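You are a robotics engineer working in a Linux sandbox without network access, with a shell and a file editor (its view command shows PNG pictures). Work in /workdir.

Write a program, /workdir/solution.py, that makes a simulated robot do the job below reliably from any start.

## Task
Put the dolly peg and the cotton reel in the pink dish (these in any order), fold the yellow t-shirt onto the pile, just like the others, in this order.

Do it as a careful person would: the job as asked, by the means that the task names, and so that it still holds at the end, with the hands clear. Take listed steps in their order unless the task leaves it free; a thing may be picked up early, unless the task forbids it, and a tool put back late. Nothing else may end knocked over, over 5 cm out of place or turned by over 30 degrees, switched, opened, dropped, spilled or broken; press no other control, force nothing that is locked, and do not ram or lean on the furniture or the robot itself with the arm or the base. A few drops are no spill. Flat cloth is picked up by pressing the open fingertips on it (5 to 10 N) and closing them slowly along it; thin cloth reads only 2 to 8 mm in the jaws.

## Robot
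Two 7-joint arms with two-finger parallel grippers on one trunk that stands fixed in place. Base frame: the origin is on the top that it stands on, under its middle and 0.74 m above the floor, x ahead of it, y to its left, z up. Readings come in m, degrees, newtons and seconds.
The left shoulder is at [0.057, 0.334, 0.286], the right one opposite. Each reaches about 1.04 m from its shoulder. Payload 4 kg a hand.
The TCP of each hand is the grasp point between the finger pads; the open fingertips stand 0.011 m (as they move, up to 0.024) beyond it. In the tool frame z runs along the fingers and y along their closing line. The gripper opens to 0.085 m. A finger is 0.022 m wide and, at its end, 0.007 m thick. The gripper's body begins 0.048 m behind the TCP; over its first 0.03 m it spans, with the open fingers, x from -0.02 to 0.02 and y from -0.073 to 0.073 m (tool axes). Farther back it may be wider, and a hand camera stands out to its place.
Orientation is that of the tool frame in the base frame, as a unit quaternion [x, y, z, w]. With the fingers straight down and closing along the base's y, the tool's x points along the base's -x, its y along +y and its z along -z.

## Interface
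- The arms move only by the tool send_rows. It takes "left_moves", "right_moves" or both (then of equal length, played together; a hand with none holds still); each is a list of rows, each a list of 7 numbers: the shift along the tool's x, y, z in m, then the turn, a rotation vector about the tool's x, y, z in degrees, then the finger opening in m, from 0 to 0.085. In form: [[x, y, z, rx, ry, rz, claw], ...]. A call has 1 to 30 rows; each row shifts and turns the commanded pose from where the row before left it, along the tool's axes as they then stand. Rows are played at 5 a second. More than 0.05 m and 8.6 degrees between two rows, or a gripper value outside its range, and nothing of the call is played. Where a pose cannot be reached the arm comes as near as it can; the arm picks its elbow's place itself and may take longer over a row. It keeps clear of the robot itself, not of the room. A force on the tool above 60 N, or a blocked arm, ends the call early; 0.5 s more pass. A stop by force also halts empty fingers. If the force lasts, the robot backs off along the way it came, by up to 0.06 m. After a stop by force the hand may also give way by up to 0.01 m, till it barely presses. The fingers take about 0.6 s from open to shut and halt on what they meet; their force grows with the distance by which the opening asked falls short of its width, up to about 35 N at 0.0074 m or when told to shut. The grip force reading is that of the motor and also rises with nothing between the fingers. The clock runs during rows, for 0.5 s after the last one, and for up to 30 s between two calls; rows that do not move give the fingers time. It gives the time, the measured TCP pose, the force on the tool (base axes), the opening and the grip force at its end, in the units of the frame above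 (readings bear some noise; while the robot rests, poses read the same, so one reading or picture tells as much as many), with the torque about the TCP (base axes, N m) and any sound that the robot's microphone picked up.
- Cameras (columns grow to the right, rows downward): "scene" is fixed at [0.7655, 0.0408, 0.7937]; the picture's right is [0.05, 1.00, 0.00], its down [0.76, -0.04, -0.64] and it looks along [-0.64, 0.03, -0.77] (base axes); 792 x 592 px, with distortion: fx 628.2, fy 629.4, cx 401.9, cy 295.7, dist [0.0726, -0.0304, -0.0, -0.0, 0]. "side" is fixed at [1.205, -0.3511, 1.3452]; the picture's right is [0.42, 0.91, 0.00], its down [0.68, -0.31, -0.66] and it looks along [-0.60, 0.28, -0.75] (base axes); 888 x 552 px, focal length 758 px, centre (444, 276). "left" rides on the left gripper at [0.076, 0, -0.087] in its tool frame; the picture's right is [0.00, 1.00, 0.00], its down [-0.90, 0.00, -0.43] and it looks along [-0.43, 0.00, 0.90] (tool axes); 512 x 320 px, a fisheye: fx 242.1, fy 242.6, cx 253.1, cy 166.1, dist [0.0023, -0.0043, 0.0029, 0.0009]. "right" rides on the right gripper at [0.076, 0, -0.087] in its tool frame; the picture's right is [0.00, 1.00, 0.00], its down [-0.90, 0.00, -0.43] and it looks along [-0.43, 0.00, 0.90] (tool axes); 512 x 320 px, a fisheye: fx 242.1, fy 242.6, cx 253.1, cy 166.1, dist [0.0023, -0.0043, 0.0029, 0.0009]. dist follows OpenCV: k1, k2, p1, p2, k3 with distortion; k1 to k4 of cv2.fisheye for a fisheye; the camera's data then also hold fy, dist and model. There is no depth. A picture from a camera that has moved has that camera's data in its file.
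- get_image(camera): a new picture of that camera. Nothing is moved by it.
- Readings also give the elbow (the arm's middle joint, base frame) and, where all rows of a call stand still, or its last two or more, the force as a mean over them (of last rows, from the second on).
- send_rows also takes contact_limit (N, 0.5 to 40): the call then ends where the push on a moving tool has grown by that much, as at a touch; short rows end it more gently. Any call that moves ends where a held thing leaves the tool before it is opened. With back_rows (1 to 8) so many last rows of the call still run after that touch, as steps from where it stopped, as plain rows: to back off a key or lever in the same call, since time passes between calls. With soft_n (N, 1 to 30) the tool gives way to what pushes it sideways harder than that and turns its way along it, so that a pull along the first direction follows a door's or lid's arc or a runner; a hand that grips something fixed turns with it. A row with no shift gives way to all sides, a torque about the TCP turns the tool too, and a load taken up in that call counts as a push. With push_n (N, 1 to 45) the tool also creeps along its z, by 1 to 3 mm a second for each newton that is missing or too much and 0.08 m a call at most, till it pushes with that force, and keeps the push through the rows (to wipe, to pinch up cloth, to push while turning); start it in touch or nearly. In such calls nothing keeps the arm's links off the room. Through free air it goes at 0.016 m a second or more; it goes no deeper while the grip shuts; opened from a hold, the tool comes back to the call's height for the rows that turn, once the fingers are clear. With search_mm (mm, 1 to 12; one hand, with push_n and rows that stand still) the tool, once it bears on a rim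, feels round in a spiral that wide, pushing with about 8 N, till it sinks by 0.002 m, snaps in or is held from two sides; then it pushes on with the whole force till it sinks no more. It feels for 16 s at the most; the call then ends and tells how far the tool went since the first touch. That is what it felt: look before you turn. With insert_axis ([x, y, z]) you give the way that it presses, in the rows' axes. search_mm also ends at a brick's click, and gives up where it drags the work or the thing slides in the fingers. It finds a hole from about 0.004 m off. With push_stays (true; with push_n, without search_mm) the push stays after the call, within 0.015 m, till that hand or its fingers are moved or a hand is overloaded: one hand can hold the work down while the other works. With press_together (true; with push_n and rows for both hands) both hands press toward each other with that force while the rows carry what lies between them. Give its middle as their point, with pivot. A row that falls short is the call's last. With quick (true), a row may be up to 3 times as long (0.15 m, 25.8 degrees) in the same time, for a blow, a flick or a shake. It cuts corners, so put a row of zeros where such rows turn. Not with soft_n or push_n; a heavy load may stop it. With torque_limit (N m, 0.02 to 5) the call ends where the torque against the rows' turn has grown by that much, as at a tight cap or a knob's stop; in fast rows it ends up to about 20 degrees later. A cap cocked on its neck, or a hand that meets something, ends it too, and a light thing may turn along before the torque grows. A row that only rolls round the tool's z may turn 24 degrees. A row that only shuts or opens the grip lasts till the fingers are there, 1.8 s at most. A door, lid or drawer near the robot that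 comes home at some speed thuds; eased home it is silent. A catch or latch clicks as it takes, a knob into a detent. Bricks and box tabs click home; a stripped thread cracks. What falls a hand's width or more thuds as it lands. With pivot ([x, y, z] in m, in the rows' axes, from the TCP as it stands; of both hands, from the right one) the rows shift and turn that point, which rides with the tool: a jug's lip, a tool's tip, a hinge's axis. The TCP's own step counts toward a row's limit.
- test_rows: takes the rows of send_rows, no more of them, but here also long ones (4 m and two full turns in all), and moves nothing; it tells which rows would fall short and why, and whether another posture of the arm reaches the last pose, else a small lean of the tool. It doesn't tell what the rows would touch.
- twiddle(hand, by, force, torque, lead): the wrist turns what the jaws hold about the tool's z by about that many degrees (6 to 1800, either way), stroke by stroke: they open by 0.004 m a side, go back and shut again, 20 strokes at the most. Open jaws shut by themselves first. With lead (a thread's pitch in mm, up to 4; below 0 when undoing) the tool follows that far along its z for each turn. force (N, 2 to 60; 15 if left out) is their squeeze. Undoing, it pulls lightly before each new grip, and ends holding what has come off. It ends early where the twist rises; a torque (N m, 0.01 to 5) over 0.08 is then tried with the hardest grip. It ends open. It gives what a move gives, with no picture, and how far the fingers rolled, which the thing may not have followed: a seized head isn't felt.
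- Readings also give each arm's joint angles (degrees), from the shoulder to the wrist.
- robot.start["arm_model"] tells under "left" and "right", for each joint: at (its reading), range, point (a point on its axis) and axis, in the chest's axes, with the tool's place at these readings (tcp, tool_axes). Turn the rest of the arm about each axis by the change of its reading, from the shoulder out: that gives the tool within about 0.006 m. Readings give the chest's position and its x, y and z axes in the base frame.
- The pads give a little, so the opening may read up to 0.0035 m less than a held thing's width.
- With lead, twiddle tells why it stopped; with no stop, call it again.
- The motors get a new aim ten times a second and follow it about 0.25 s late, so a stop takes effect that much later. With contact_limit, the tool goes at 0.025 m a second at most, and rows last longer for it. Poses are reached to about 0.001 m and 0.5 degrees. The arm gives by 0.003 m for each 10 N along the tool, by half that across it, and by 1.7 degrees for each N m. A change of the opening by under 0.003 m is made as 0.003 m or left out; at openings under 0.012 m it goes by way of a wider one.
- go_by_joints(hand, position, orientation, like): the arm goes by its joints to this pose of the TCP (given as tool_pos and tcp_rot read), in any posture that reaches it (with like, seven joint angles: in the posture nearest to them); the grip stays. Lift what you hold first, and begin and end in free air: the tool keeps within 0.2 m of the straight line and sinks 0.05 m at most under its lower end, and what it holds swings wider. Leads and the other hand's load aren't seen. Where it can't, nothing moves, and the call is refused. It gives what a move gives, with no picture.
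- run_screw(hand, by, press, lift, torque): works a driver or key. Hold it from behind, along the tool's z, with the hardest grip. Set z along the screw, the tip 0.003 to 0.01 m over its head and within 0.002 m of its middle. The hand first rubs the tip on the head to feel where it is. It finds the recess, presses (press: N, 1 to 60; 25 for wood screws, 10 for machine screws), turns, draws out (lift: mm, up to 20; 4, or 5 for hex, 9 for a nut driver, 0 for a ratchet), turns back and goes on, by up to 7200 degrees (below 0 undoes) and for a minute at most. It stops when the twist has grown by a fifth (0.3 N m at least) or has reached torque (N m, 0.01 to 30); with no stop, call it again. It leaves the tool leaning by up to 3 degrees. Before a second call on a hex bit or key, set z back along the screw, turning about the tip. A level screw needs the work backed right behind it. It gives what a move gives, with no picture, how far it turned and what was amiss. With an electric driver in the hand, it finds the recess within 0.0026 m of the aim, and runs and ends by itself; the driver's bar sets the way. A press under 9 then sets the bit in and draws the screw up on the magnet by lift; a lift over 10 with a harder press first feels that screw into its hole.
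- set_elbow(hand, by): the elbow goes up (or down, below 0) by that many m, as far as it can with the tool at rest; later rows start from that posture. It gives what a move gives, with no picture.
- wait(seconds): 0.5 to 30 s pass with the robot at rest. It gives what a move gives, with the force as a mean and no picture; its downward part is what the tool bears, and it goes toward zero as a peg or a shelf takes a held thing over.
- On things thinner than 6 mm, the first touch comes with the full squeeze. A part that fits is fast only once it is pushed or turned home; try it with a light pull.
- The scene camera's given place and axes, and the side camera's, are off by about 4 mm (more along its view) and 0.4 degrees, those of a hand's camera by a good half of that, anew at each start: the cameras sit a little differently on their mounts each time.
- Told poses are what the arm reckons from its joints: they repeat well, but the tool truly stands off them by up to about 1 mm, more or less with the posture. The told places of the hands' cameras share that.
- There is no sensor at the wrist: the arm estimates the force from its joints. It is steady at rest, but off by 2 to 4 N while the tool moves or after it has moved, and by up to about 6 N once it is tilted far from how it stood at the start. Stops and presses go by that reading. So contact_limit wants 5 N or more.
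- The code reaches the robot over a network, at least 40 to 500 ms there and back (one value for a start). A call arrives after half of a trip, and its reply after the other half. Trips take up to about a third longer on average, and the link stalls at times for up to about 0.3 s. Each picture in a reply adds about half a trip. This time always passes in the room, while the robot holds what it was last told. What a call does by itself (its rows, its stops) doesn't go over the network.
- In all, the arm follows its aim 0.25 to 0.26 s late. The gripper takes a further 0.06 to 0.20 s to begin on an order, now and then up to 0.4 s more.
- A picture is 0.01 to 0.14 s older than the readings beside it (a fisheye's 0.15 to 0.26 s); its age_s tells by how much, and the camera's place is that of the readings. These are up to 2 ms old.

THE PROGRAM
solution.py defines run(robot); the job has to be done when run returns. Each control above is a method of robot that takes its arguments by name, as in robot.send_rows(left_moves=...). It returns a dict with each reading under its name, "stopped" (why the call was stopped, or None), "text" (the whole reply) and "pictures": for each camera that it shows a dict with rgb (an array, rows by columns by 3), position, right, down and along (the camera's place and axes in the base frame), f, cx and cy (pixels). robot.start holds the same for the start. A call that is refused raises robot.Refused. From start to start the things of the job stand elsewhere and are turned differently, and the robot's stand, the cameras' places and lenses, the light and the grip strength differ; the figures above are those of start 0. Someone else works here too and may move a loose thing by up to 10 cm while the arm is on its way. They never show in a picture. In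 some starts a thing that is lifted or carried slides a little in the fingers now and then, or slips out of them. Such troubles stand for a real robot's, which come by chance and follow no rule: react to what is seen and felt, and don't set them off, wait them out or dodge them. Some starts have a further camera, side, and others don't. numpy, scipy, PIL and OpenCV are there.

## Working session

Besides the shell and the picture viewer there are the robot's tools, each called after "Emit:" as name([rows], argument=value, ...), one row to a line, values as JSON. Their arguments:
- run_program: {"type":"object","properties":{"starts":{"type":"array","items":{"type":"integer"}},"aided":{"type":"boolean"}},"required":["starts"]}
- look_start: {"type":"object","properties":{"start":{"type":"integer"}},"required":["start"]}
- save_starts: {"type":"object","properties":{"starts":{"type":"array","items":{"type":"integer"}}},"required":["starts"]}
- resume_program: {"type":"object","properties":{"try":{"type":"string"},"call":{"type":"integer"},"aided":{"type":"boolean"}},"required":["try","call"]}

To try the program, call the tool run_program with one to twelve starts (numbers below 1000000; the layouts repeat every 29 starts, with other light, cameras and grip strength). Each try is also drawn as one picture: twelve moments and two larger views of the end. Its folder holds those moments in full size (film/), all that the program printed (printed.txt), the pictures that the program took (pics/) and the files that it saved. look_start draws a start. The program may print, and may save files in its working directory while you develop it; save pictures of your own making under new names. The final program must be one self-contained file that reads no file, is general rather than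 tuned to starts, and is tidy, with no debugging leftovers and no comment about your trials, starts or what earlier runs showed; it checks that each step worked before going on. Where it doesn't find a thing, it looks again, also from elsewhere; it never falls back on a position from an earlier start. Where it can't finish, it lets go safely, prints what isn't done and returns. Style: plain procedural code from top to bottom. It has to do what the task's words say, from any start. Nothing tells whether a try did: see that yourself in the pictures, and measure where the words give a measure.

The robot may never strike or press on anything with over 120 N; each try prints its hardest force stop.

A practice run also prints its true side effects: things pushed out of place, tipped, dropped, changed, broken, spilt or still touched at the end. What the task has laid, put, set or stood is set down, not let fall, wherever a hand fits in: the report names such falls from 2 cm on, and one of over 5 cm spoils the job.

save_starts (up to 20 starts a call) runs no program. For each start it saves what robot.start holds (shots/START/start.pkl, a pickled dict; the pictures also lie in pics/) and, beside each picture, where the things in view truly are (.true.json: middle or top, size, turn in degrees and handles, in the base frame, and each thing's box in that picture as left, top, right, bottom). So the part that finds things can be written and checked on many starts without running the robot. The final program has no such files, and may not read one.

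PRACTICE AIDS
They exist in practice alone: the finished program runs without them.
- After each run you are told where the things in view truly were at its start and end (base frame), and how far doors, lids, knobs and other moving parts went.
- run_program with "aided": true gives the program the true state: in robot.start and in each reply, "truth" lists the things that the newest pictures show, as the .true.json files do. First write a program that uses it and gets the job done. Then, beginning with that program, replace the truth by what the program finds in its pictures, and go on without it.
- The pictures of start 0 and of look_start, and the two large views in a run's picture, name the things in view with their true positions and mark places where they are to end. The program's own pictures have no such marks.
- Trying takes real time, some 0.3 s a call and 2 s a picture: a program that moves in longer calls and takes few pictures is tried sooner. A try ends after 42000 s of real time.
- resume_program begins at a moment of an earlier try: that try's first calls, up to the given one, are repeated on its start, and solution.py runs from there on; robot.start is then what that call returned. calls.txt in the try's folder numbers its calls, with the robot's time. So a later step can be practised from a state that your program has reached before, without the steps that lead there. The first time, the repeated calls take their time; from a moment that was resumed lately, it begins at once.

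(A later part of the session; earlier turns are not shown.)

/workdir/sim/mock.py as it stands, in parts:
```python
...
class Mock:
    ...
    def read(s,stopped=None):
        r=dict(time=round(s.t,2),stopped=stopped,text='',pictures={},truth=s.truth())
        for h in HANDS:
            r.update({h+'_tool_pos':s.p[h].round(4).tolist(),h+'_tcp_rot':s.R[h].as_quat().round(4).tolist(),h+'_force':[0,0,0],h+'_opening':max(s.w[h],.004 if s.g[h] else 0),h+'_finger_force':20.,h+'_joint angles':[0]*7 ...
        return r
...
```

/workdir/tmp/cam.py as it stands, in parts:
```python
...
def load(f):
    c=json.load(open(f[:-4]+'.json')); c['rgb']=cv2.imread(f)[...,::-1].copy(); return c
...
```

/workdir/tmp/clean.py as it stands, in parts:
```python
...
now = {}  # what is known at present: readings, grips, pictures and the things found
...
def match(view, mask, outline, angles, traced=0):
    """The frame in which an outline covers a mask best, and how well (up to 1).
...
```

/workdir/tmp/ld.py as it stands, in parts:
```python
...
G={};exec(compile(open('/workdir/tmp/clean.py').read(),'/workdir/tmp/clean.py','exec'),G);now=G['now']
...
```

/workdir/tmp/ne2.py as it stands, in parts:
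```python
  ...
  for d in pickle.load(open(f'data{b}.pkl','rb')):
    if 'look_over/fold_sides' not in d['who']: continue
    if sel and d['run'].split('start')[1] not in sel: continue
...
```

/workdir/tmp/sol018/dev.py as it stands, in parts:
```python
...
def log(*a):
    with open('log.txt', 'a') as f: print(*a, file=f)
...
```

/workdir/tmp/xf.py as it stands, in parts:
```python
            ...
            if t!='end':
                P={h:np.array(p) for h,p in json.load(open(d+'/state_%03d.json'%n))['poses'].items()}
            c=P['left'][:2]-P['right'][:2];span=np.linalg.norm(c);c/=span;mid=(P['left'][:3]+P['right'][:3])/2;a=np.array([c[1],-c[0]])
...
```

```bash
cd /workdir/runs; cut -c1-190 018_start11/log.txt | head -150
```

```text
1 t=8.0 real=17 stand_up/survey {'hand': 'right'}
      r [0.4599, -0.2597, 0.3839] F[0.0, 0.8, -2.8] o0.0851 g0.0 q[19, 12, 12, 78, -3, 89, -7]
2 t=13.8 real=31 stand_up/survey {'hand': 'left'}
      l [0.4601, 0.2593, 0.3837] F[-0.6, 2.1, -1.8] o0.0851 g0.1 q[16, 12, 8, 78, -2, 89, -8]
3 t=15.7 real=38 survey {'left_moves': 2, 'right_moves': 2}
      l [0.4197, 0.2607, 0.4045] F[-0.6, 1.7, -1.1] o0.0 g19.3 q[17, 7, 7, 81, -1, 92, -9]
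      r [0.4195, -0.2601, 0.404] F[3.8, -1.1, -2.2] o0.0 g18.2 q[20, 7, 12, 81, -2, 92, -9]
4 t=0.0 real=42 take_picture/survey {'camera': 'left'}
5 t=0.0 real=46 take_picture/survey {'camera': 'right'}
6 t=20.9 real=57 survey {'left_moves': 7, 'right_moves': 7}
      l [0.4211, 0.5408, 0.4042] F[-2.4, -0.6, -1.4] o0.0 g19.4 q[-14, 14, 23, 73, -6, 94, 36]
      r [0.4209, -0.1004, 0.4036] F[1.1, -1.3, -3.1] o0.0 g17.8 q[35, 16, 4, 70, -1, 94, -32]
7 t=0.0 real=60 take_picture/survey {'camera': 'left'}
8 t=0.0 real=63 take_picture/survey {'camera': 'right'}
9 t=25.7 real=75 rest/survey {'left_moves': 7, 'right_moves': 7}
      l [0.4607, 0.2624, 0.3833] F[-2.7, 1.0, -1.0] o0.0 g18.9 q[18, 12, 12, 78, -2, 90, -7]
      r [0.4608, -0.2587, 0.3842] F[-0.3, -0.1, -1.6] o0.0 g18.0 q[17, 12, 10, 78, -2, 90, -8]
table (array([-0.088, -0.446]), array([0.622, 0.942])) (array([-0.108, -0.466]), array([0.642, 0.972]))
10 t=29.5 real=87 look_at/find/find_dish {'left_moves': 11}
      l [0.2288, 0.6515, 0.2083] F[-1.5, 0.5, -1.8] o0.0 g18.9 q[-28, 16, 43, 111, -13, 57, 16]
11 t=0.0 real=91 take_picture/look_at/find/find_dish {'camera': 'left'}
near dish ((array([0.229, 0.673]), np.float64(2.9059732045705586)), np.float64(0.9346473029045643))
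12 t=33.8 real=102 rest/find/put_in_dish {'left_moves': 11}
      l [0.4613, 0.2581, 0.3848] F[-0.3, 1.4, -1.2] o0.0 g19.3 q[17, 13, 9, 78, -2, 90, -8]
13 t=36.4 real=110 look_at/find/put_in_dish {'right_moves': 4}
      r [0.3134, -0.2417, 0.354] F[0.5, -0.1, -2.4] o0.0 g17.9 q[22, -6, 3, 104, 0, 82, 1]
14 t=0.0 real=114 take_picture/look_at/find/put_in_dish {'camera': 'right'}
15 t=39.7 real=122 rest/find/put_in_dish {'right_moves': 4}
      r [0.4582, -0.2598, 0.3846] F[1.2, -2.4, -3.5] o0.0 g18.3 q[16, 13, 9, 78, -2, 90, -8]
16 t=43.0 real=132 look_at/find/put_in_dish {'left_moves': 7}
      l [0.3095, 0.0735, 0.3522] F[-0.2, 0.0, -1.5] o0.0 g19.0 q[37, 7, -10, 91, 2, 82, -1]
17 t=0.0 real=136 take_picture/look_at/find/put_in_dish {'camera': 'left'}
18 t=47.4 real=147 look_at/find/put_in_dish {'left_moves': 9}
      l [0.3141, 0.416, 0.3536] F[-1.9, 2.3, -1.2] o0.0 g19.5 q[10, -8, 25, 104, 3, 82, -3]
19 t=0.0 real=149 take_picture/look_at/find/put_in_dish {'camera': 'left'}
20 t=52.4 real=165 look_at/find/put_in_dish {'left_moves': 12}
      l [-0.0015, 0.5216, 0.2065] F[0.4, 1.4, -0.6] o0.0 g19.6 q[-24, -26, 61, 135, 26, 61, -39]
21 t=0.0 real=168 take_picture/look_at/find/put_in_dish {'camera': 'left'}
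near reel ((array([0.012, 0.525]), np.float64(3.141592653589793)), np.float64(0.7599993896484376))
22 t=55.1 real=176 take_small/put_in_dish {'left_moves': 2}
      l [0.01, 0.531, 0.1531] F[-2.5, 0.7, -1.5] o0.0576 g0.0 q[16, -32, 101, 130, 30, 62, -40]
23 t=0.0 real=179 take_picture/take_small/put_in_dish {'camera': 'left'}
24 t=58.1 real=187 take_small/put_in_dish {'left_moves': 2}
      l [0.0055, 0.5294, 0.0833] F[-1.4, 0.6, -0.4] o0.0576 g0.1 q[26, -40, 116, 136, 43, 50, -49]
25 t=0.0 real=190 take_picture/take_small/put_in_dish {'camera': 'left'}
26 t=64.0 real=204 rest/put_in_dish {'left_moves': 16}
      l [0.4606, 0.2594, 0.3826] F[-2.5, 0.1, -0.7] o0.0576 g0.0 q[22, 13, 16, 78, -4, 90, -6]
27 t=0.0 real=207 take_picture/put_in_dish {'camera': 'left'}
28 t=0.0 real=210 take_picture/put_in_dish {'camera': 'right'}
29 t=69.9 real=222 look_at/find_dish/put_in_dish {'left_moves': 12}
      l [0.2254, 0.6588, 0.2072] F[-0.4, -0.4, -1.8] o0.0 g19.8 q[-26, 18, 49, 111, -16, 58, 19]
30 t=0.0 real=225 take_picture/look_at/find_dish/put_in_dish {'camera': 'left'}
31 t=75.0 real=240 rest/find/put_in_dish {'left_moves': 12}
      l [0.4607, 0.2622, 0.3827] F[-0.2, 1.5, -0.4] o0.0 g19.2 q[22, 12, 16, 79, -3, 89, -6]
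32 t=77.0 real=246 look_at/find/put_in_dish {'right_moves': 4}
      r [0.3134, -0.2414, 0.3531] F[1.6, -1.1, -1.1] o0.0 g18.1 q[21, -6, 2, 104, 0, 82, 0]
33 t=0.0 real=248 take_picture/look_at/find/put_in_dish {'camera': 'right'}
34 t=79.8 real=255 rest/find/put_in_dish {'right_moves': 4}
      r [0.461, -0.2595, 0.3837] F[0.7, -1.1, -2.2] o0.0 g18.3 q[15, 13, 8, 78, -2, 90, -8]
35 t=82.3 real=262 look_at/find/put_in_dish {'left_moves': 7}
      l [0.309, 0.0736, 0.355] F[-0.1, 2.0, -1.3] o0.0 g19.2 q[42, 6, -4, 91, 0, 83, 0]
36 t=0.0 real=266 take_picture/look_at/find/put_in_dish {'camera': 'left'}
37 t=86.8 real=278 look_at/find/put_in_dish {'left_moves': 9}
      l [0.3143, 0.4154, 0.3543] F[-2.1, 0.5, -0.7] o0.0 g19.2 q[16, -8, 30, 104, 4, 83, -5]
38 t=0.0 real=281 take_picture/look_at/find/put_in_dish {'camera': 'left'}
39 t=90.4 real=292 look_at/find/put_in_dish {'left_moves': 8}
      l [0.3076, 0.7546, 0.3528] F[-1.9, 0.8, -0.7] o0.0 g19.9 q[-31, 30, 54, 67, -25, 94, 20]
40 t=0.0 real=295 take_picture/look_at/find/put_in_dish {'camera': 'left'}
41 t=95.6 real=310 rest/find/put_in_dish {'left_moves': 12}
      l [0.4587, 0.2604, 0.381] F[0.4, 0.7, -2.2] o0.0 g19.2 q[34, 13, 32, 80, -6, 89, -3]
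42 t=98.5 real=320 stand_up/unwind/rest/find {'hand': 'left'}
      l [0.4586, 0.2597, 0.3808] F[-1.0, 0.5, -0.7] o0.0 g19.0 q[18, 12, 10, 79, -2, 89, -8]
43 t=102.5 real=334 look_at/find/put_in_dish {'right_moves': 11}
      r [0.1049, -0.1432, 0.3371] F[1.5, -0.8, -1.6] o0.0 g18.0 q[46, -4, -28, 107, -1, 92, 4]
44 t=0.0 real=337 take_picture/look_at/find/put_in_dish {'camera': 'right'}
45 t=107.3 real=351 rest/find/put_in_dish {'right_moves': 11}
      r [0.4593, -0.259, 0.3837] F[1.9, 1.1, -2.5] o0.0 g18.1 q[14, 12, 6, 78, -1, 89, -8]
46 t=111.0 real=363 look_at/find/put_in_dish {'left_moves': 10}
      l [0.0886, 0.0726, 0.3539] F[-1.9, 1.6, -0.1] o0.0 g19.1 q[48, -8, -30, 104, -4, 83, -22]
47 t=0.0 real=366 take_picture/look_at/find/put_in_dish {'camera': 'left'}
   STRAIN left 2.65 4 / 7 [ 0.099  0.363  0.32   0.56  -0.373 -0.378]
48 t=117.3 real=385 look_at/find/put_in_dish {'left_moves': 22}
      l [0.1038, 0.2968, 0.3434] F[0.5, -1.0, 0.7] o0.0 g19.2 q[63, -23, 14, 120, 2, 102, -64]
      # left hand out of reach, approached as far as the arm can: row 11 (row 11: the arm would meet the robot's body; short by 0.007 m and 3.0 degrees)
49 t=118.6 real=391 look_at/find/put_in_dish {'left_moves': 11}
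      l [0.103, 0.2988, 0.3432] F[1.1, 0.4, -0.8] o0.0 g19.4 q[62, -23, 14, 120, 2, 102, -64]
      # left hand out of reach, approached as far as the arm can: row 1 (row 1: the arm would meet the robot's body; short by 0.014 m and 7.0 degrees)
50 t=120.0 real=395 look_at/find/put_in_dish {'left_moves': 11}
      l [0.103, 0.2987, 0.3432] F[1.0, 0.5, -0.9] o0.0 g19.4 q[62, -23, 14, 120, 2, 102, -64]
      # left hand out of reach, approached as far as the arm can: row 1 (row 1: the arm would meet the robot's body; short by 0.017 m and 7.0 degrees)
51 t=121.3 real=399 look_at/find/put_in_dish {'left_moves': 11}
      l [0.103, 0.2987, 0.3432] F[1.0, 0.4, -0.9] o0.0 g19.2 q[62, -23, 14, 120, 2, 102, -64]
      # left hand out of reach, approached as far as the arm can: row 1 (row 1: the arm would meet the robot's body; short by 0.018 m and 7.0 degrees)
52 t=122.5 real=403 look_at/find/put_in_dish {'left_moves': 11}
      l [0.103, 0.2987, 0.3432] F[1.2, 0.6, -0.8] o0.0 g19.5 q[62, -23, 14, 120, 2, 102, -64]
      # left hand out of reach, approached as far as the arm can: row 1 (row 1: the arm would meet the robot's body; short by 0.018 m and 7.0 degrees)
53 t=123.6 real=407 look_at/find/put_in_dish {'left_moves': 11}
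      l [0.103, 0.2987, 0.3432] F[1.0, 0.3, -0.7] o0.0 g19.4 q[62, -23, 14, 120, 2, 102, -64]
      # left hand out of reach, approached as far as the arm can: row 1 (row 1: the arm would meet the robot's body; short by 0.018 m and 7.0 degrees)
54 t=124.9 real=412 look_at/find/put_in_dish {'left_moves': 11}
      l [0.103, 0.2987, 0.3432] F[1.0, 0.5, -0.9] o0.0 g18.7 q[62, -23, 14, 120, 2, 102, -64]
      # left hand out of reach, approached as far as the arm can: row 1 (row 1: the arm would meet the robot's body; short by 0.018 m and 7.0 degrees)
55 t=126.1 real=416 look_at/find/put_in_dish {'left_moves': 11}
      l [0.103, 0.2987, 0.3432] F[1.0, 0.4, -0.8] o0.0 g19.9 q[62, -23, 14, 120, 2, 102, -64]
      # left hand out of reach, approached as far as the arm can: row 1 (row 1: the arm would meet the robot's body; short by 0.018 m and 7.0 degrees)
56 t=0.0 real=419 take_picture/look_at/find/put_in_dish {'camera': 'left'}
   STRAIN left 7.53 0 / 7 [ 0.097  0.304  0.321  0.244 -0.269  0.21 ]
57 t=128.1 real=424 look_at/find/put_in_dish {'left_moves': 14}
      l [0.103, 0.2987, 0.3432] F[1.2, 0.4, -0.8] o0.0 g19.6 q[62, -23, 14, 120, 2, 102, -64]
      # left hand out of reach, approached as far as the arm can: row 1 (row 1: the arm would meet the robot's body; short by 0.022 m and 8.0 degrees)
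58 t=129.4 real=429 look_at/find/put_in_dish {'left_moves': 13}
      l [0.103, 0.2987, 0.3432] F[1.0, 0.3, -0.8] o0.0 g19.8 q[62, -23, 14, 120, 2, 102, -64]
      # left hand out of reach, approached as far as the arm can: row 1 (row 1: the arm would meet the robot's body; short by 0.031 m and 7.0 degrees)
59 t=130.5 real=433 look_at/find/put_in_dish {'left_moves': 12}
      l [0.103, 0.2987, 0.3432] F[1.0, 0.6, -0.8] o0.0 g19.6 q[62, -23, 14, 120, 2, 102, -64]
      # left hand out of reach, approached as far as the arm can: row 1 (row 1: the arm would meet the robot's body; short by 0.038 m and 7.0 degrees)
60 t=131.8 real=438 look_at/find/put_in_dish {'left_moves': 11}
      l [0.103, 0.2987, 0.3432] F[0.9, 0.6, -0.9] o0.0 g19.5 q[62, -23, 14, 120, 2, 102, -64]
      # left hand out of reach, approached as far as the arm can: row 1 (row 1: the arm would meet the robot's body; short by 0.042 m and 7.0 degrees)
61 t=133.1 real=442 look_at/find/put_in_dish {'left_moves': 11}
      l [0.103, 0.2987, 0.3432] F[1.0, 0.6, -0.9] o0.0 g20.0 q[62, -23, 14, 120, 2, 102, -64]
      # left hand out of reach, approached as far as the arm can: row 1 (row 1: the arm would meet the robot's body; short by 0.042 m and 7.0 degrees)
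62 t=134.3 real=446 look_at/find/put_in_dish {'left_moves': 11}
      l [0.103, 0.2987, 0.3432] F[0.9, 0.3, -0.8] o0.0 g19.8 q[62, -23, 14, 120, 2, 102, -64]
      # left hand out of reach, approached as far as the arm can: row 1 (row 1: the arm would meet the robot's body; short by 0.042 m and 7.0 degrees)
63 t=135.5 real=450 look_at/find/put_in_dish {'left_moves': 11}
      l [0.103, 0.2987, 0.3432] F[1.0, 0.5, -0.8] o0.0 g18.9 q[62, -23, 14, 120, 2, 102, -64]
      # left hand out of reach, approached as far as the arm can: row 1 (row 1: the arm would meet the robot's body; short by 0.042 m and 7.0 degrees)
64 t=136.8 real=455 look_at/find/put_in_dish {'left_moves': 11}
      l [0.103, 0.2987, 0.3432] F[0.9, 0.4, -0.7] o0.0 g19.0 q[62, -23, 14, 120, 2, 102, -64]
      # left hand out of reach, approached as far as the arm can: row 1 (row 1: the arm would meet the robot's body; short by 0.042 m and 7.0 degrees)
65 t=0.0 real=458 take_picture/look_at/find/put_in_dish {'camera': 'left'}
   STRAIN left 7.53 0 / 7 [ 0.097  0.304  0.321  0.244 -0.269  0.21 ]
66 t=138.8 real=463 look_at/find_dish/put_in_dish {'left_moves': 14}
      l [0.103, 0.2987, 0.3432] F[1.1, 0.5, -0.9] o0.0 g19.6 q[62, -23, 14, 120, 2, 102, -64]
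      # left hand out of reach, approached as far as the arm can: row 1 (row 1: the arm would meet the robot's body; short by 0.019 m and 8.0 degrees)
67 t=140.0 real=468 look_at/find_dish/put_in_dish {'left_moves': 13}
      l [0.103, 0.2987, 0.3432] F[1.0, 0.5, -1.0] o0.0 g19.3 q[62, -23, 14, 120, 2, 102, -64]
      # left hand out of reach, approached as far as the arm can: row 1 (row 1: the arm would meet the robot's body; short by 0.026 m and 7.0 degrees)
68 t=141.2 real=472 look_at/find_dish/put_in_dish {'left_moves': 11}
      l [0.103, 0.2987, 0.3432] F[1.0, 0.4, -0.8] o0.0 g19.3 q[62, -23, 14, 120, 2, 102, -64]
      # left hand out of reach, approached as far as the arm can: row 1 (row 1: the arm would meet the robot's body; short by 0.039 m and 7.0 degrees)
69 t=142.4 real=477 look_at/find_dish/put_in_dish {'left_moves': 10}
      l [0.103, 0.2987, 0.3432] F[0.9, 0.4, -0.8] o0.0 g19.7 q[62, -23, 14, 120, 2, 102, -64]
      # left hand out of reach, approached as far as the arm can: row 1 (row 1: the arm would meet the robot's body; short by 0.042 m and 6.0 degrees)
70 t=143.6 real=481 look_at/find_dish/put_in_dish {'left_moves': 9}
      l [0.103, 0.2987, 0.3432] F[1.0, 0.5, -0.8] o0.0 g19.8 q[62, -23, 14, 120, 2, 102, -64]
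      # left hand out of reach, approached as far as the arm can: row 1 (row 1: the arm would meet the robot's body; short by 0.045 m and 6.0 degrees)
71 t=144.8 real=485 look_at/find_dish/put_in_dish {'left_moves': 9}
      l [0.103, 0.2987, 0.3432] F[0.9, 0.5, -0.9] o0.0 g19.2 q[62, -23, 14, 120, 2, 102, -64]
```

```bash
cd /workdir; python - <<'E'
import json,glob
seen=set()
for f in sorted(glob.glob('shots/*/pics/*scene.true.json'))[:6]:
    d=json.load(open(f));T=d if isinstance(d,list) else d.get('things',d)
    for t in T:
        if 'folded' in t['name'] or 'place' in t['name']: print(f[:10],{k:v for k,v in t.items() if k!='box'})
E
sed -n 68,100p runs/018_start21/log.txt | cut -c1-170; grep -n "SHOW end" runs/018_start2[0145]/log.txt | head -20| cut -c1-330
```

```text
shots/0/pi {'name': 'folded teal t-shirt', 'centre': [0.263, 0.537, 0.031], 'size': [0.189, 0.229, 0.021], 'yaw': 88.0, 'tilt': 0, 'foot_top_z': [0.021, 0.042]}
shots/0/pi {'name': 'folded red t-shirt', 'centre': [0.264, 0.548, 0.01], 'size': [0.189, 0.229, 0.021], 'yaw': 85.0, 'tilt': 0, 'foot_top_z': [-0.002, 0.022]}
shots/10/p {'name': 'folded teal t-shirt', 'centre': [0.224, -0.053, 0.031], 'size': [0.189, 0.229, 0.021], 'yaw': -92.0, 'tilt': 0, 'foot_top_z': [0.021, 0.042]}
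shots/10/p {'name': 'folded red t-shirt', 'centre': [0.223, -0.064, 0.01], 'size': [0.189, 0.229, 0.021], 'yaw': -95.0, 'tilt': 0, 'foot_top_z': [-0.002, 0.022]}
shots/11/p {'name': 'folded teal t-shirt', 'centre': [0.233, 0.045, 0.031], 'size': [0.189, 0.229, 0.021], 'yaw': -77.0, 'tilt': 0, 'foot_top_z': [0.021, 0.042]}
shots/11/p {'name': 'folded red t-shirt', 'centre': [0.235, 0.043, 0.01], 'size': [0.189, 0.229, 0.021], 'yaw': -80.0, 'tilt': 0, 'foot_top_z': [-0.002, 0.022]}
shots/12/p {'name': 'folded teal t-shirt', 'centre': [0.259, 0.602, 0.031], 'size': [0.189, 0.229, 0.021], 'yaw': 91.0, 'tilt': 0, 'foot_top_z': [0.021, 0.042]}
shots/12/p {'name': 'folded red t-shirt', 'centre': [0.259, 0.61, 0.01], 'size': [0.189, 0.229, 0.021], 'yaw': 89.0, 'tilt': 0, 'foot_top_z': [-0.002, 0.022]}
      r [0.3735, -0.0653, 0.0825] F[-1.1, 0.1, -0.1] o0.0424 g0.0 q[30, 44, -3, 92, -9, 65, -23]
38 t=0.0 real=240 take_picture/take_small/put_in_dish {'camera': 'right'}
39 t=76.5 real=249 lower/take_small/put_in_dish {'right_moves': 2, 'contact_limit': 8}
      r [0.3731, -0.0656, 0.0258] F[-0.7, 0.4, 0.2] o0.0424 g0.1 q[30, 49, -3, 94, -9, 57, -22]
40 t=78.1 real=256 take_small/put_in_dish {'right_moves': 2}
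      r [0.3732, -0.0658, 0.027] F[-0.4, 0.6, 1.0] o0.0148 g33.3 q[30, 49, -3, 93, -9, 58, -22]
41 t=79.5 real=262 set_in_dish/put_in_dish {'right_moves': 3}
      r [0.3728, -0.0658, 0.075] F[0.1, 1.1, -0.1] o0.0148 g33.8 q[30, 44, -3, 92, -9, 63, -23]
42 t=82.2 real=276 set_in_dish/put_in_dish {'right_moves': 10}
      r [0.1938, -0.1836, 0.0762] F[-1.0, 1.9, -0.8] o0.0148 g33.5 q[48, 29, -15, 131, 20, 44, 0]
43 t=0.0 real=278 take_picture/set_in_dish/put_in_dish {'camera': 'right'}
44 t=84.1 real=285 lower/set_in_dish/put_in_dish {'right_moves': 2, 'contact_limit': 8}
      r [0.1937, -0.1831, 0.0725] F[-1.3, 3.0, 0.4] o0.0148 g33.8 q[48, 30, -15, 132, 20, 43, -1]
      STOP stopped in row 1 (right hand): the force on the tool changed by as much as was asked; the commanded pose now lies on the row's line, as far along as the tool g
      # stopped in row 1 (right hand): the force on the tool changed by as much as was asked; the commanded pose now lies on the row's line, as far along as the tool got
45 t=85.1 real=290 lower/set_in_dish/put_in_dish {'right_moves': 1}
      r [0.1932, -0.1827, 0.0725] F[1.0, 2.2, 12.0] o0.0148 g34.3 q[48, 30, -15, 132, 20, 44, -1]
46 t=86.9 real=297 set_in_dish/put_in_dish {'right_moves': 2}
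      r [0.1932, -0.1828, 0.0726] F[-0.7, 2.4, 0.5] o0.026 g0.0 q[48, 30, -15, 132, 20, 43, -1]
47 t=88.5 real=303 set_in_dish/put_in_dish {'right_moves': 4}
      r [0.192, -0.1826, 0.1485] F[-0.8, 2.1, -0.9] o0.0148 g33.4 q[44, 18, -19, 127, 14, 59, 6]
48 t=91.7 real=322 rest/put_in_dish {'right_moves': 12}
      r [0.4616, -0.2617, 0.3841] F[-0.8, 1.5, 0.2] o0.0148 g33.8 q[13, 13, 5, 78, -1, 90, -8]
49 t=94.3 real=335 look_at/find_dish/put_in_dish {'right_moves': 8}
      r [0.1965, -0.197, 0.2059] F[0.2, 0.5, 0.5] o0.0148 g33.7 q[28, -9, -14, 135, -2, 53, 5]
50 t=0.0 real=338 take_picture/look_at/find_dish/put_in_dish {'camera': 'right'}
51 t=98.0 real=356 rest/find/find_pile {'right_moves': 8}
      r [0.4605, -0.2606, 0.3838] F[-0.6, 1.2, 0.2] o0.0148 g33.5 q[12, 13, 4, 78, -1, 90, -9]
52 t=101.3 real=371 look_at/find/find_pile {'left_moves': 9}
      l [0.3117, 0.6045, 0.3245] F[-1.6, 1.0, 1.1] o0.0 g27.2 q[-17, 9, 36, 95, -6, 78, 7]
53 t=0.0 real=374 take_picture/look_at/find/find_pile {'camera': 'left'}
near pile ((array([0.304, 0.598]), np.float64(0.3141592653589793)), np.float64(0.9321466120153581))
54 t=105.5 real=391 look_at/find/find_shirt {'left_moves': 10}
runs/018_start20/log.txt:429:SHOW end 0.180 0.205 0.97 {'centre': [0.314, 0.485, 0.055], 'own_corners': [[0.216, 0.428, 0.046], [0.193, 0.502, 0.052], [0.286, 0.446, 0.057], [0.296, 0.51, 0.053]], 'neck': [0.229, 0.462, 0.053], 'lies_open': 0.26, 'top_z': 0.082}
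runs/018_start20/log.txt:452:SHOW end 0.180 0.205 0.98 {'centre': [0.314, 0.484, 0.055], 'own_corners': [[0.216, 0.428, 0.046], [0.194, 0.501, 0.051], [0.286, 0.446, 0.057], [0.296, 0.51, 0.053]], 'neck': [0.229, 0.461, 0.052], 'lies_open': 0.26, 'top_z': 0.082}
runs/018_start20/log.txt:485:SHOW end spread 0.182 0.206 0.97 {'centre': [0.314, 0.486, 0.054], 'own_corners': [[0.211, 0.429, 0.043], [0.193, 0.507, 0.051], [0.282, 0.449, 0.059], [0.296, 0.511, 0.052]], 'neck': [0.227, 0.465, 0.05], 'lies_open': 0.27, 'top_z': 0.076}
runs/018_start20/log.txt:514:SHOW end brush 0.178 0.200 0.98 {'centre': [0.286, 0.486, 0.055], 'own_corners': [[0.209, 0.428, 0.043], [0.191, 0.506, 0.046], [0.248, 0.455, 0.052], [0.285, 0.506, 0.056]], 'neck': [0.178, 0.461, 0.044], 'lies_open': 0.26, 'top_z': 0.096}
runs/018_start21/log.txt:530:SHOW end 0.172 0.206 0.93 {'centre': [0.326, 0.606, 0.055], 'own_corners': [[0.225, 0.535, 0.054], [0.2, 0.621, 0.052], [0.352, 0.56, 0.063], [0.305, 0.614, 0.049]], 'neck': [0.232, 0.595, 0.052], 'lies_open': 0.25, 'top_z': 0.08}
runs/018_start21/log.txt:556:SHOW end brush 0.175 0.183 0.95 {'centre': [0.267, 0.592, 0.055], 'own_corners': [[0.209, 0.534, 0.047], [0.191, 0.628, 0.043], [0.279, 0.543, 0.063], [0.257, 0.587, 0.046]], 'neck': [0.18, 0.568, 0.004], 'lies_open': 0.24, 'top_z': 0.105}
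runs/018_start21/log.txt:586:SHOW end spread 0.182 0.186 0.92 {'centre': [0.268, 0.587, 0.054], 'own_corners': [[0.213, 0.527, 0.043], [0.191, 0.627, 0.043], [0.283, 0.54, 0.063], [0.257, 0.585, 0.046]], 'neck': [0.184, 0.554, 0.002], 'lies_open': 0.25, 'top_z': 0.101}
runs/018_start24/log.txt:449:SHOW end 0.178 0.197 0.97 {'centre': [0.245, 0.505, 0.054], 'own_corners': [[0.151, 0.436, 0.058], [0.133, 0.522, 0.053], [0.221, 0.458, 0.064], [0.223, 0.505, 0.046]], 'neck': [0.157, 0.478, 0.048], 'lies_open': 0.26, 'top_z': 0.08}
runs/018_start24/log.txt:468:SHOW end 0.178 0.197 0.96 {'centre': [0.245, 0.505, 0.054], 'own_corners': [[0.151, 0.436, 0.058], [0.133, 0.523, 0.053], [0.221, 0.458, 0.064], [0.223, 0.504, 0.046]], 'neck': [0.156, 0.478, 0.048], 'lies_open': 0.26, 'top_z': 0.08}
runs/018_start24/log.txt:487:SHOW end 0.177 0.197 0.96 {'centre': [0.245, 0.505, 0.054], 'own_corners': [[0.151, 0.436, 0.058], [0.133, 0.523, 0.053], [0.221, 0.458, 0.064], [0.223, 0.504, 0.046]], 'neck': [0.156, 0.478, 0.048], 'lies_open': 0.26, 'top_z': 0.08}
runs/018_start24/log.txt:506:SHOW end 0.177 0.197 0.96 {'centre': [0.245, 0.505, 0.054], 'own_corners': [[0.151, 0.436, 0.058], [0.133, 0.523, 0.053], [0.221, 0.458, 0.064], [0.223, 0.504, 0.046]], 'neck': [0.156, 0.477, 0.048], 'lies_open': 0.26, 'top_z': 0.08}
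runs/018_start24/log.txt:542:SHOW end brush 0.189 0.177 0.95 {'centre': [0.196, 0.504, 0.054], 'own_corners': [[0.134, 0.432, 0.053], [0.117, 0.526, 0.048], [0.144, 0.474, 0.047], [0.211, 0.504, 0.047]], 'neck': [0.108, 0.464, 0.016], 'lies_open': 0.26, 'top_z': 0.102}
runs/018_start24/log.txt:572:SHOW end spread 0.191 0.176 0.95 {'centre': [0.194, 0.505, 0.053], 'own_corners': [[0.132, 0.434, 0.052], [0.116, 0.529, 0.048], [0.14, 0.471, 0.047], [0.21, 0.504, 0.047]], 'neck': [0.105, 0.46, 0.01], 'lies_open': 0.27, 'top_z': 0.102}
runs/018_start25/log.txt:479:SHOW end 0.175 0.209 0.99 {'centre': [0.222, 0.079, 0.056], 'own_corners': [[0.101, 0.046, 0.059], [0.115, 0.089, 0.059], [0.2, 0.048, 0.046], [0.229, 0.136, 0.063]], 'neck': [0.143, 0.051, 0.053], 'lies_open': 0.26, 'top_z': 0.08}
runs/018_start25/log.txt:502:SHOW end 0.176 0.209 0.99 {'centre': [0.222, 0.079, 0.056], 'own_corners': [[0.101, 0.046, 0.059], [0.115, 0.089, 0.059], [0.2, 0.048, 0.046], [0.229, 0.136, 0.063]], 'neck': [0.143, 0.051, 0.053], 'lies_open': 0.26, 'top_z': 0.08}
runs/018_start25/log.txt:525:SHOW end 0.175 0.209 0.99 {'centre': [0.222, 0.079, 0.056], 'own_corners': [[0.101, 0.046, 0.059], [0.115, 0.089, 0.059], [0.2, 0.048, 0.046], [0.229, 0.136, 0.063]], 'neck': [0.143, 0.051, 0.053], 'lies_open': 0.26, 'top_z': 0.08}
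runs/018_start25/log.txt:548:SHOW end 0.176 0.209 0.99 {'centre': [0.222, 0.079, 0.056], 'own_corners': [[0.101, 0.046, 0.059], [0.115, 0.089, 0.059], [0.2, 0.048, 0.046], [0.23, 0.136, 0.063]], 'neck': [0.143, 0.051, 0.053], 'lies_open': 0.27, 'top_z': 0.08}
runs/018_start25/log.txt:581:SHOW end spread 0.176 0.211 0.99 {'centre': [0.222, 0.079, 0.056], 'own_corners': [[0.1, 0.045, 0.059], [0.117, 0.085, 0.058], [0.2, 0.048, 0.046], [0.23, 0.137, 0.063]], 'neck': [0.142, 0.048, 0.055], 'lies_open': 0.27, 'top_z': 0.08}
runs/018_start25/log.txt:611:SHOW end brush 0.177 0.211 1.00 {'centre': [0.222, 0.08, 0.056], 'own_corners': [[0.1, 0.045, 0.059], [0.116, 0.085, 0.058], [0.2, 0.048, 0.046], [0.23, 0.137, 0.063]], 'neck': [0.142, 0.048, 0.055], 'lies_open': 0.27, 'top_z': 0.08}
```

```bash
cd /workdir/tmp; cat seq2.py; python seq2.py 018 10 7 trail,side,tee >/dev/null; python -c "
import cv2;print(cv2.imread('o.png').shape)"
```

```text
import cv2,glob,re,numpy as np,sys
# seq2.py batch starts W tags
b=sys.argv[1];rows=[];W=int(sys.argv[3]);tags=sys.argv[4].split(',')
for n in sys.argv[2].split(','):
    L=open(f'/workdir/runs/{b}_start{n}/log.txt').read().split('\n')
    shows=[l for l in L if l.startswith('SHOW')]
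    ims=[];last=''
    for i,l in enumerate(shows):
        t=l.split()[1]
        if t in tags and not (t=='side' and last in('side','near')):
            im=cv2.imread(f'/workdir/runs/{b}_start{n}/v{i+1:02d}_{t}_top.png')
            if im is None: continue
            c=im[100:340,60:380].copy();c=cv2.resize(c,None,fx=.85,fy=.85,interpolation=cv2.INTER_AREA);cv2.putText(c,f'{n}/v{i+1} '+l.split('{')[0][5:],(2,12),0,.4,(0,0,255),1);ims.append(c)
        last=t
    ims=ims[:W]
    while len(ims)<W: ims.append(ims[0]*0)
    rows.append(np.hstack(ims))
cv2.imwrite('o.png',np.vstack(rows))
(204, 1904, 3)
```

```bash
cd /workdir/tmp; cat ld.py; ls ../runs/018_start20/pics | head -50 | tr '\n' ' '; grep -n "find_pile" ../runs/018_start20/log.txt | grep take_pic | head; python - <<'E'
import json
d=json.load(open('/workdir/shots/0/pics/000_scene.true.json'));T=d if isinstance(d,list) else d.get('things',d)
for t in T: print({k:v for k,v in t.items() if k!='box'})
if not isinstance(d,list): print({k:v for k,v in d.items() if k!='things'})
E
```

```text
import json,glob,cv2,numpy as np,os,sys
G={};exec(compile(open('/workdir/tmp/clean.py').read(),'/workdir/tmp/clean.py','exec'),G);now=G['now']
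G['log']=lambda *a:None;G['show']=lambda *a,**k:None;G['robot0']=lambda:None
src=open('/workdir/sol/dev.py').read();exec([l for l in src.split('\n') if l.startswith('V = ')][0],G)
np.set_printoptions(precision=3,suppress=True,linewidth=200)
def states(d):
    """(call number, state, picture-loader) for the hand pictures of a run"""
    out=[]
    pics=sorted(glob.glob(d+'/pics/*.png'))
    for f in sorted(glob.glob(d+'/state_*.json')):
        out.append((int(f[-8:-5]),json.load(open(f))))
    return out,pics
000_left.json 000_left.png 000_right.json 000_right.png 000_scene.json 000_scene.png 000_side.json 000_side.png 006_left.json 006_left.png 007_right.json 007_right.png 010_left.json 010_left.png 011_right.json 011_right.png 015_right.json 015_right.png 017_right.json 017_right.png 020_right.json 020_right.png 022_right.json 022_right.png 029_right.json 029_right.png 037_right.json 037_right.png 039_right.json 039_right.png 042_right.json 042_right.png 045_right.json 045_right.png 047_right.json 047_right.png 054_right.json 054_right.png 062_right.json 062_right.png 066_left.json 066_left.png 068_left.json 068_left.png 071_left.json 071_left.png 075_right.json 075_right.png 086_right.json 086_right.png 90:50 t=0.0 real=379 take_picture/look_at/find/find_pile {'camera': 'left'}
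376:167 t=0.0 real=8181 take_picture/look_at/find/find_pile {'camera': 'left'}
{'name': 'dolly peg', 'centre': [0.262, 0.011, 0.008], 'size': [0.096, 0.016, 0.016], 'yaw': -147.0, 'tilt': 0, 'foot_top_z': [0.0, 0.016]}
{'name': 'dolly dish', 'top': [0.196, -0.175, 0.004], 'size': [0.086, 0.136], 'yaw': 81.0}
{'name': 'cotton reel', 'centre': [0.456, -0.14, 0.021], 'size': [0.032, 0.032, 0.042], 'yaw': 151.0, 'tilt': 0, 'foot_top_z': [0.0, 0.042]}
{'name': 'yellow t-shirt', 'centre': [0.195, 0.216, 0.03], 'corners': [[0.096, 0.219, 0.05], [0.24, 0.095, 0.018], [0.299, 0.249, 0.002], [0.201, 0.315, 0.035]], 'top_z': 0.078, 'own_corners': [[0.231, 0.226, 0.002], [0.255, 0.173, 0.002], [0.25, 0.214, 0.023], [0.167, 0.197, 0.001]], 'lies_open': 0.21, 'neck': [0.203, 0.144, 0.003]}
{'name': 'pink dish', 'centre': [0.196, -0.175, 0.018], 'size': [0.1, 0.15, 0.035], 'yaw': 81.0, 'tilt': 0, 'foot_top_z': [0.0, 0.035]}
{'name': 'folded teal t-shirt', 'centre': [0.263, 0.537, 0.031], 'size': [0.189, 0.229, 0.021], 'yaw': 88.0, 'tilt': 0, 'foot_top_z': [0.021, 0.042]}
{'name': 'folded red t-shirt', 'centre': [0.264, 0.548, 0.01], 'size': [0.189, 0.229, 0.021], 'yaw': 85.0, 'tilt': 0, 'foot_top_z': [-0.002, 0.022]}
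{'time_s': 0.0}
```

```bash
cd /workdir/tmp; cat > pl.py <<'E'
from ld import *
now['table']=(np.array([-9,-9.]),np.array([9,9.]))
def pic(f):
    j=json.load(open(f[:-4]+'.json'));j['rgb']=cv2.imread(f)[...,::-1].copy();j['hidden']=np.zeros(j['rgb'].shape[:2],'u1');return j
if __name__=='__main__':
  ims=[]
  for r,n,c,a in(('018_start20','066_left',(.29,.472),102),('018_start23',None,(.197,.537),57),('018_start16',None,(.243,-.019),103)):
    d='/workdir/runs/'+r
    if n is None:
        L=[l for l in open(d+'/log.txt') if 'take_picture' in l or 'show/' in l];k=[i for i,l in enumerate(L) if 'find_pile' in l][0]
        n=os.path.basename(sorted(f for f in glob.glob(d+'/pics/*.png') if '000_' not in f)[k])[:-4]
    p=pic(f'{d}/pics/{n}.png');print(n,{k:v for k,v in p.items() if k in('position','f')})
    v=G['from_above'](p,np.array(c),.17,.0315,.0007);im=v['rgb'][...,::-1].copy();fr=(np.array(c),np.radians(a-90))
    for s,col in(((.189,.229),(0,0,255)),((.176,.217),(0,255,255))):
        cv2.polylines(im,[((G['place'](fr,G['rectangle'](s))-v['xy'][0,0])/v['cell'])[:,::-1].astype('i4')],True,col,1)
    ims.append(im[:480,:480])
  cv2.imwrite('o.png',np.hstack(ims))
E
python pl.py
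```

```text
066_left {'position': [0.3726, 0.5089, 0.4115], 'f': 242.1}
095_left {'position': [0.265, 0.5901, 0.41], 'f': 242.1}
065_right {'position': [0.2962, 0.0517, 0.4119], 'f': 242.1}
```

View /workdir/tmp/o.png

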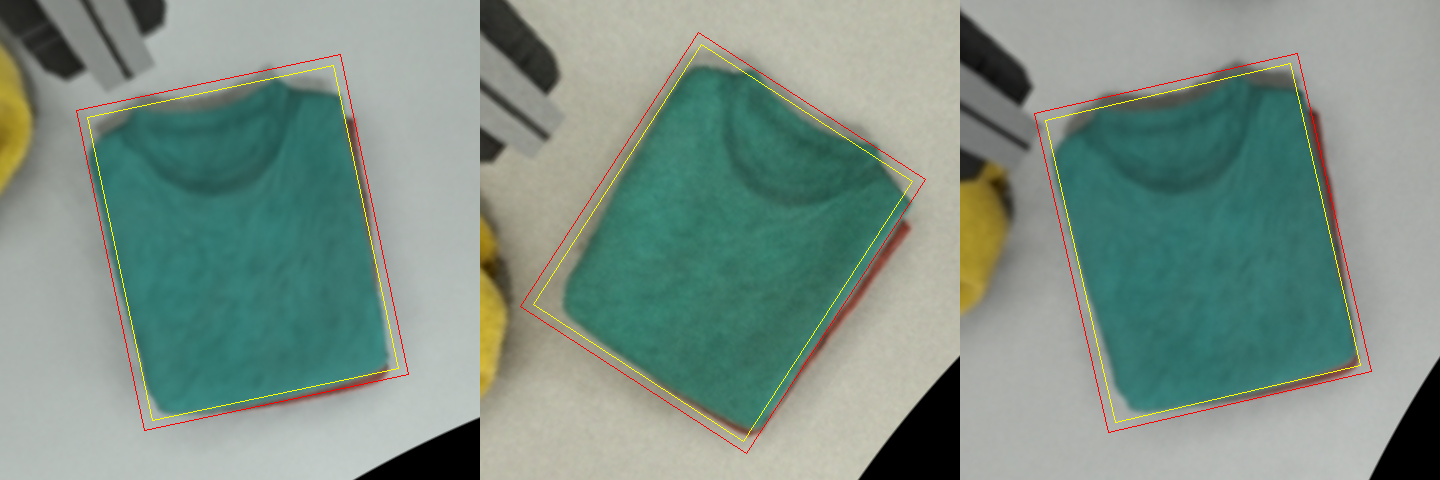

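```bash
cd /workdir/tmp; cat > seq3.py <<'E'
import cv2,glob,re,numpy as np,sys,ast,json
from pl import *
# seq3.py batch starts W : all top views of the spreading (looks and trails), with true corners
b=sys.argv[1];rows=[];W=int(sys.argv[3]);kinds=sys.argv[4].split(',') if len(sys.argv)>4 else ['trail','look']
for n in sys.argv[2].split(','):
    d=f'/workdir/runs/{b}_start{n}';L=open(d+'/log.txt').read().split('\n')
    work=np.array(re.findall(r'work \[(.*)\]',[l for l in L if l.startswith('pile')][0])[0].split(),float)
    calls=[l for l in L if "{'camera'" in l and re.match(r'\d+ t=',l)];files=sorted(f for f in glob.glob(d+'/pics/*.png') if '/000_' not in f)
    ims=[];lastk=-9
    for l,f in zip(calls,files):
        k=int(l.split()[0]);kind='trail' if 'look_at/trail' in l else 'look' if 'look_over/fold_sides' in l else None
        if kind not in kinds: continue
        s=json.load(open(d+'/state_%03d.json'%k));T=[t for t in s['truth'] if t['name']=='yellow t-shirt']
        v=G['from_above'](pic(f),work+[.04,0],(.27,.36),.005,.0024);im=v['rgb'][...,::-1].copy()
        px=lambda p:tuple(int(a) for a in((np.array(p[:2])-v['xy'][0,0])/v['cell'])[::-1])
        if T and T[0].get('own_corners'):
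            for j,p in enumerate(T[0]['own_corners']+[T[0]['neck']]): cv2.circle(im,px(p),3,((255,0,0),(255,160,0),(0,0,255),(255,0,255),(0,160,0))[j],-1)
        cv2.putText(im,f'{n}/{k} {kind}',(2,12),0,.45,(0,0,255),1)
        if kind=='look' and k-lastk<=2: ims.pop()
        lastk=k if kind=='look' else -9
        ims.append(im[:224,:300])
    while len(ims)%W: ims.append(ims[0]*0)
    rows+=[np.hstack(ims[i:i+W]) for i in range(0,len(ims),W)]
cv2.imwrite('o.png',np.vstack(rows))
E
python seq3.py 018 10 6
```

```text
(no output)
```

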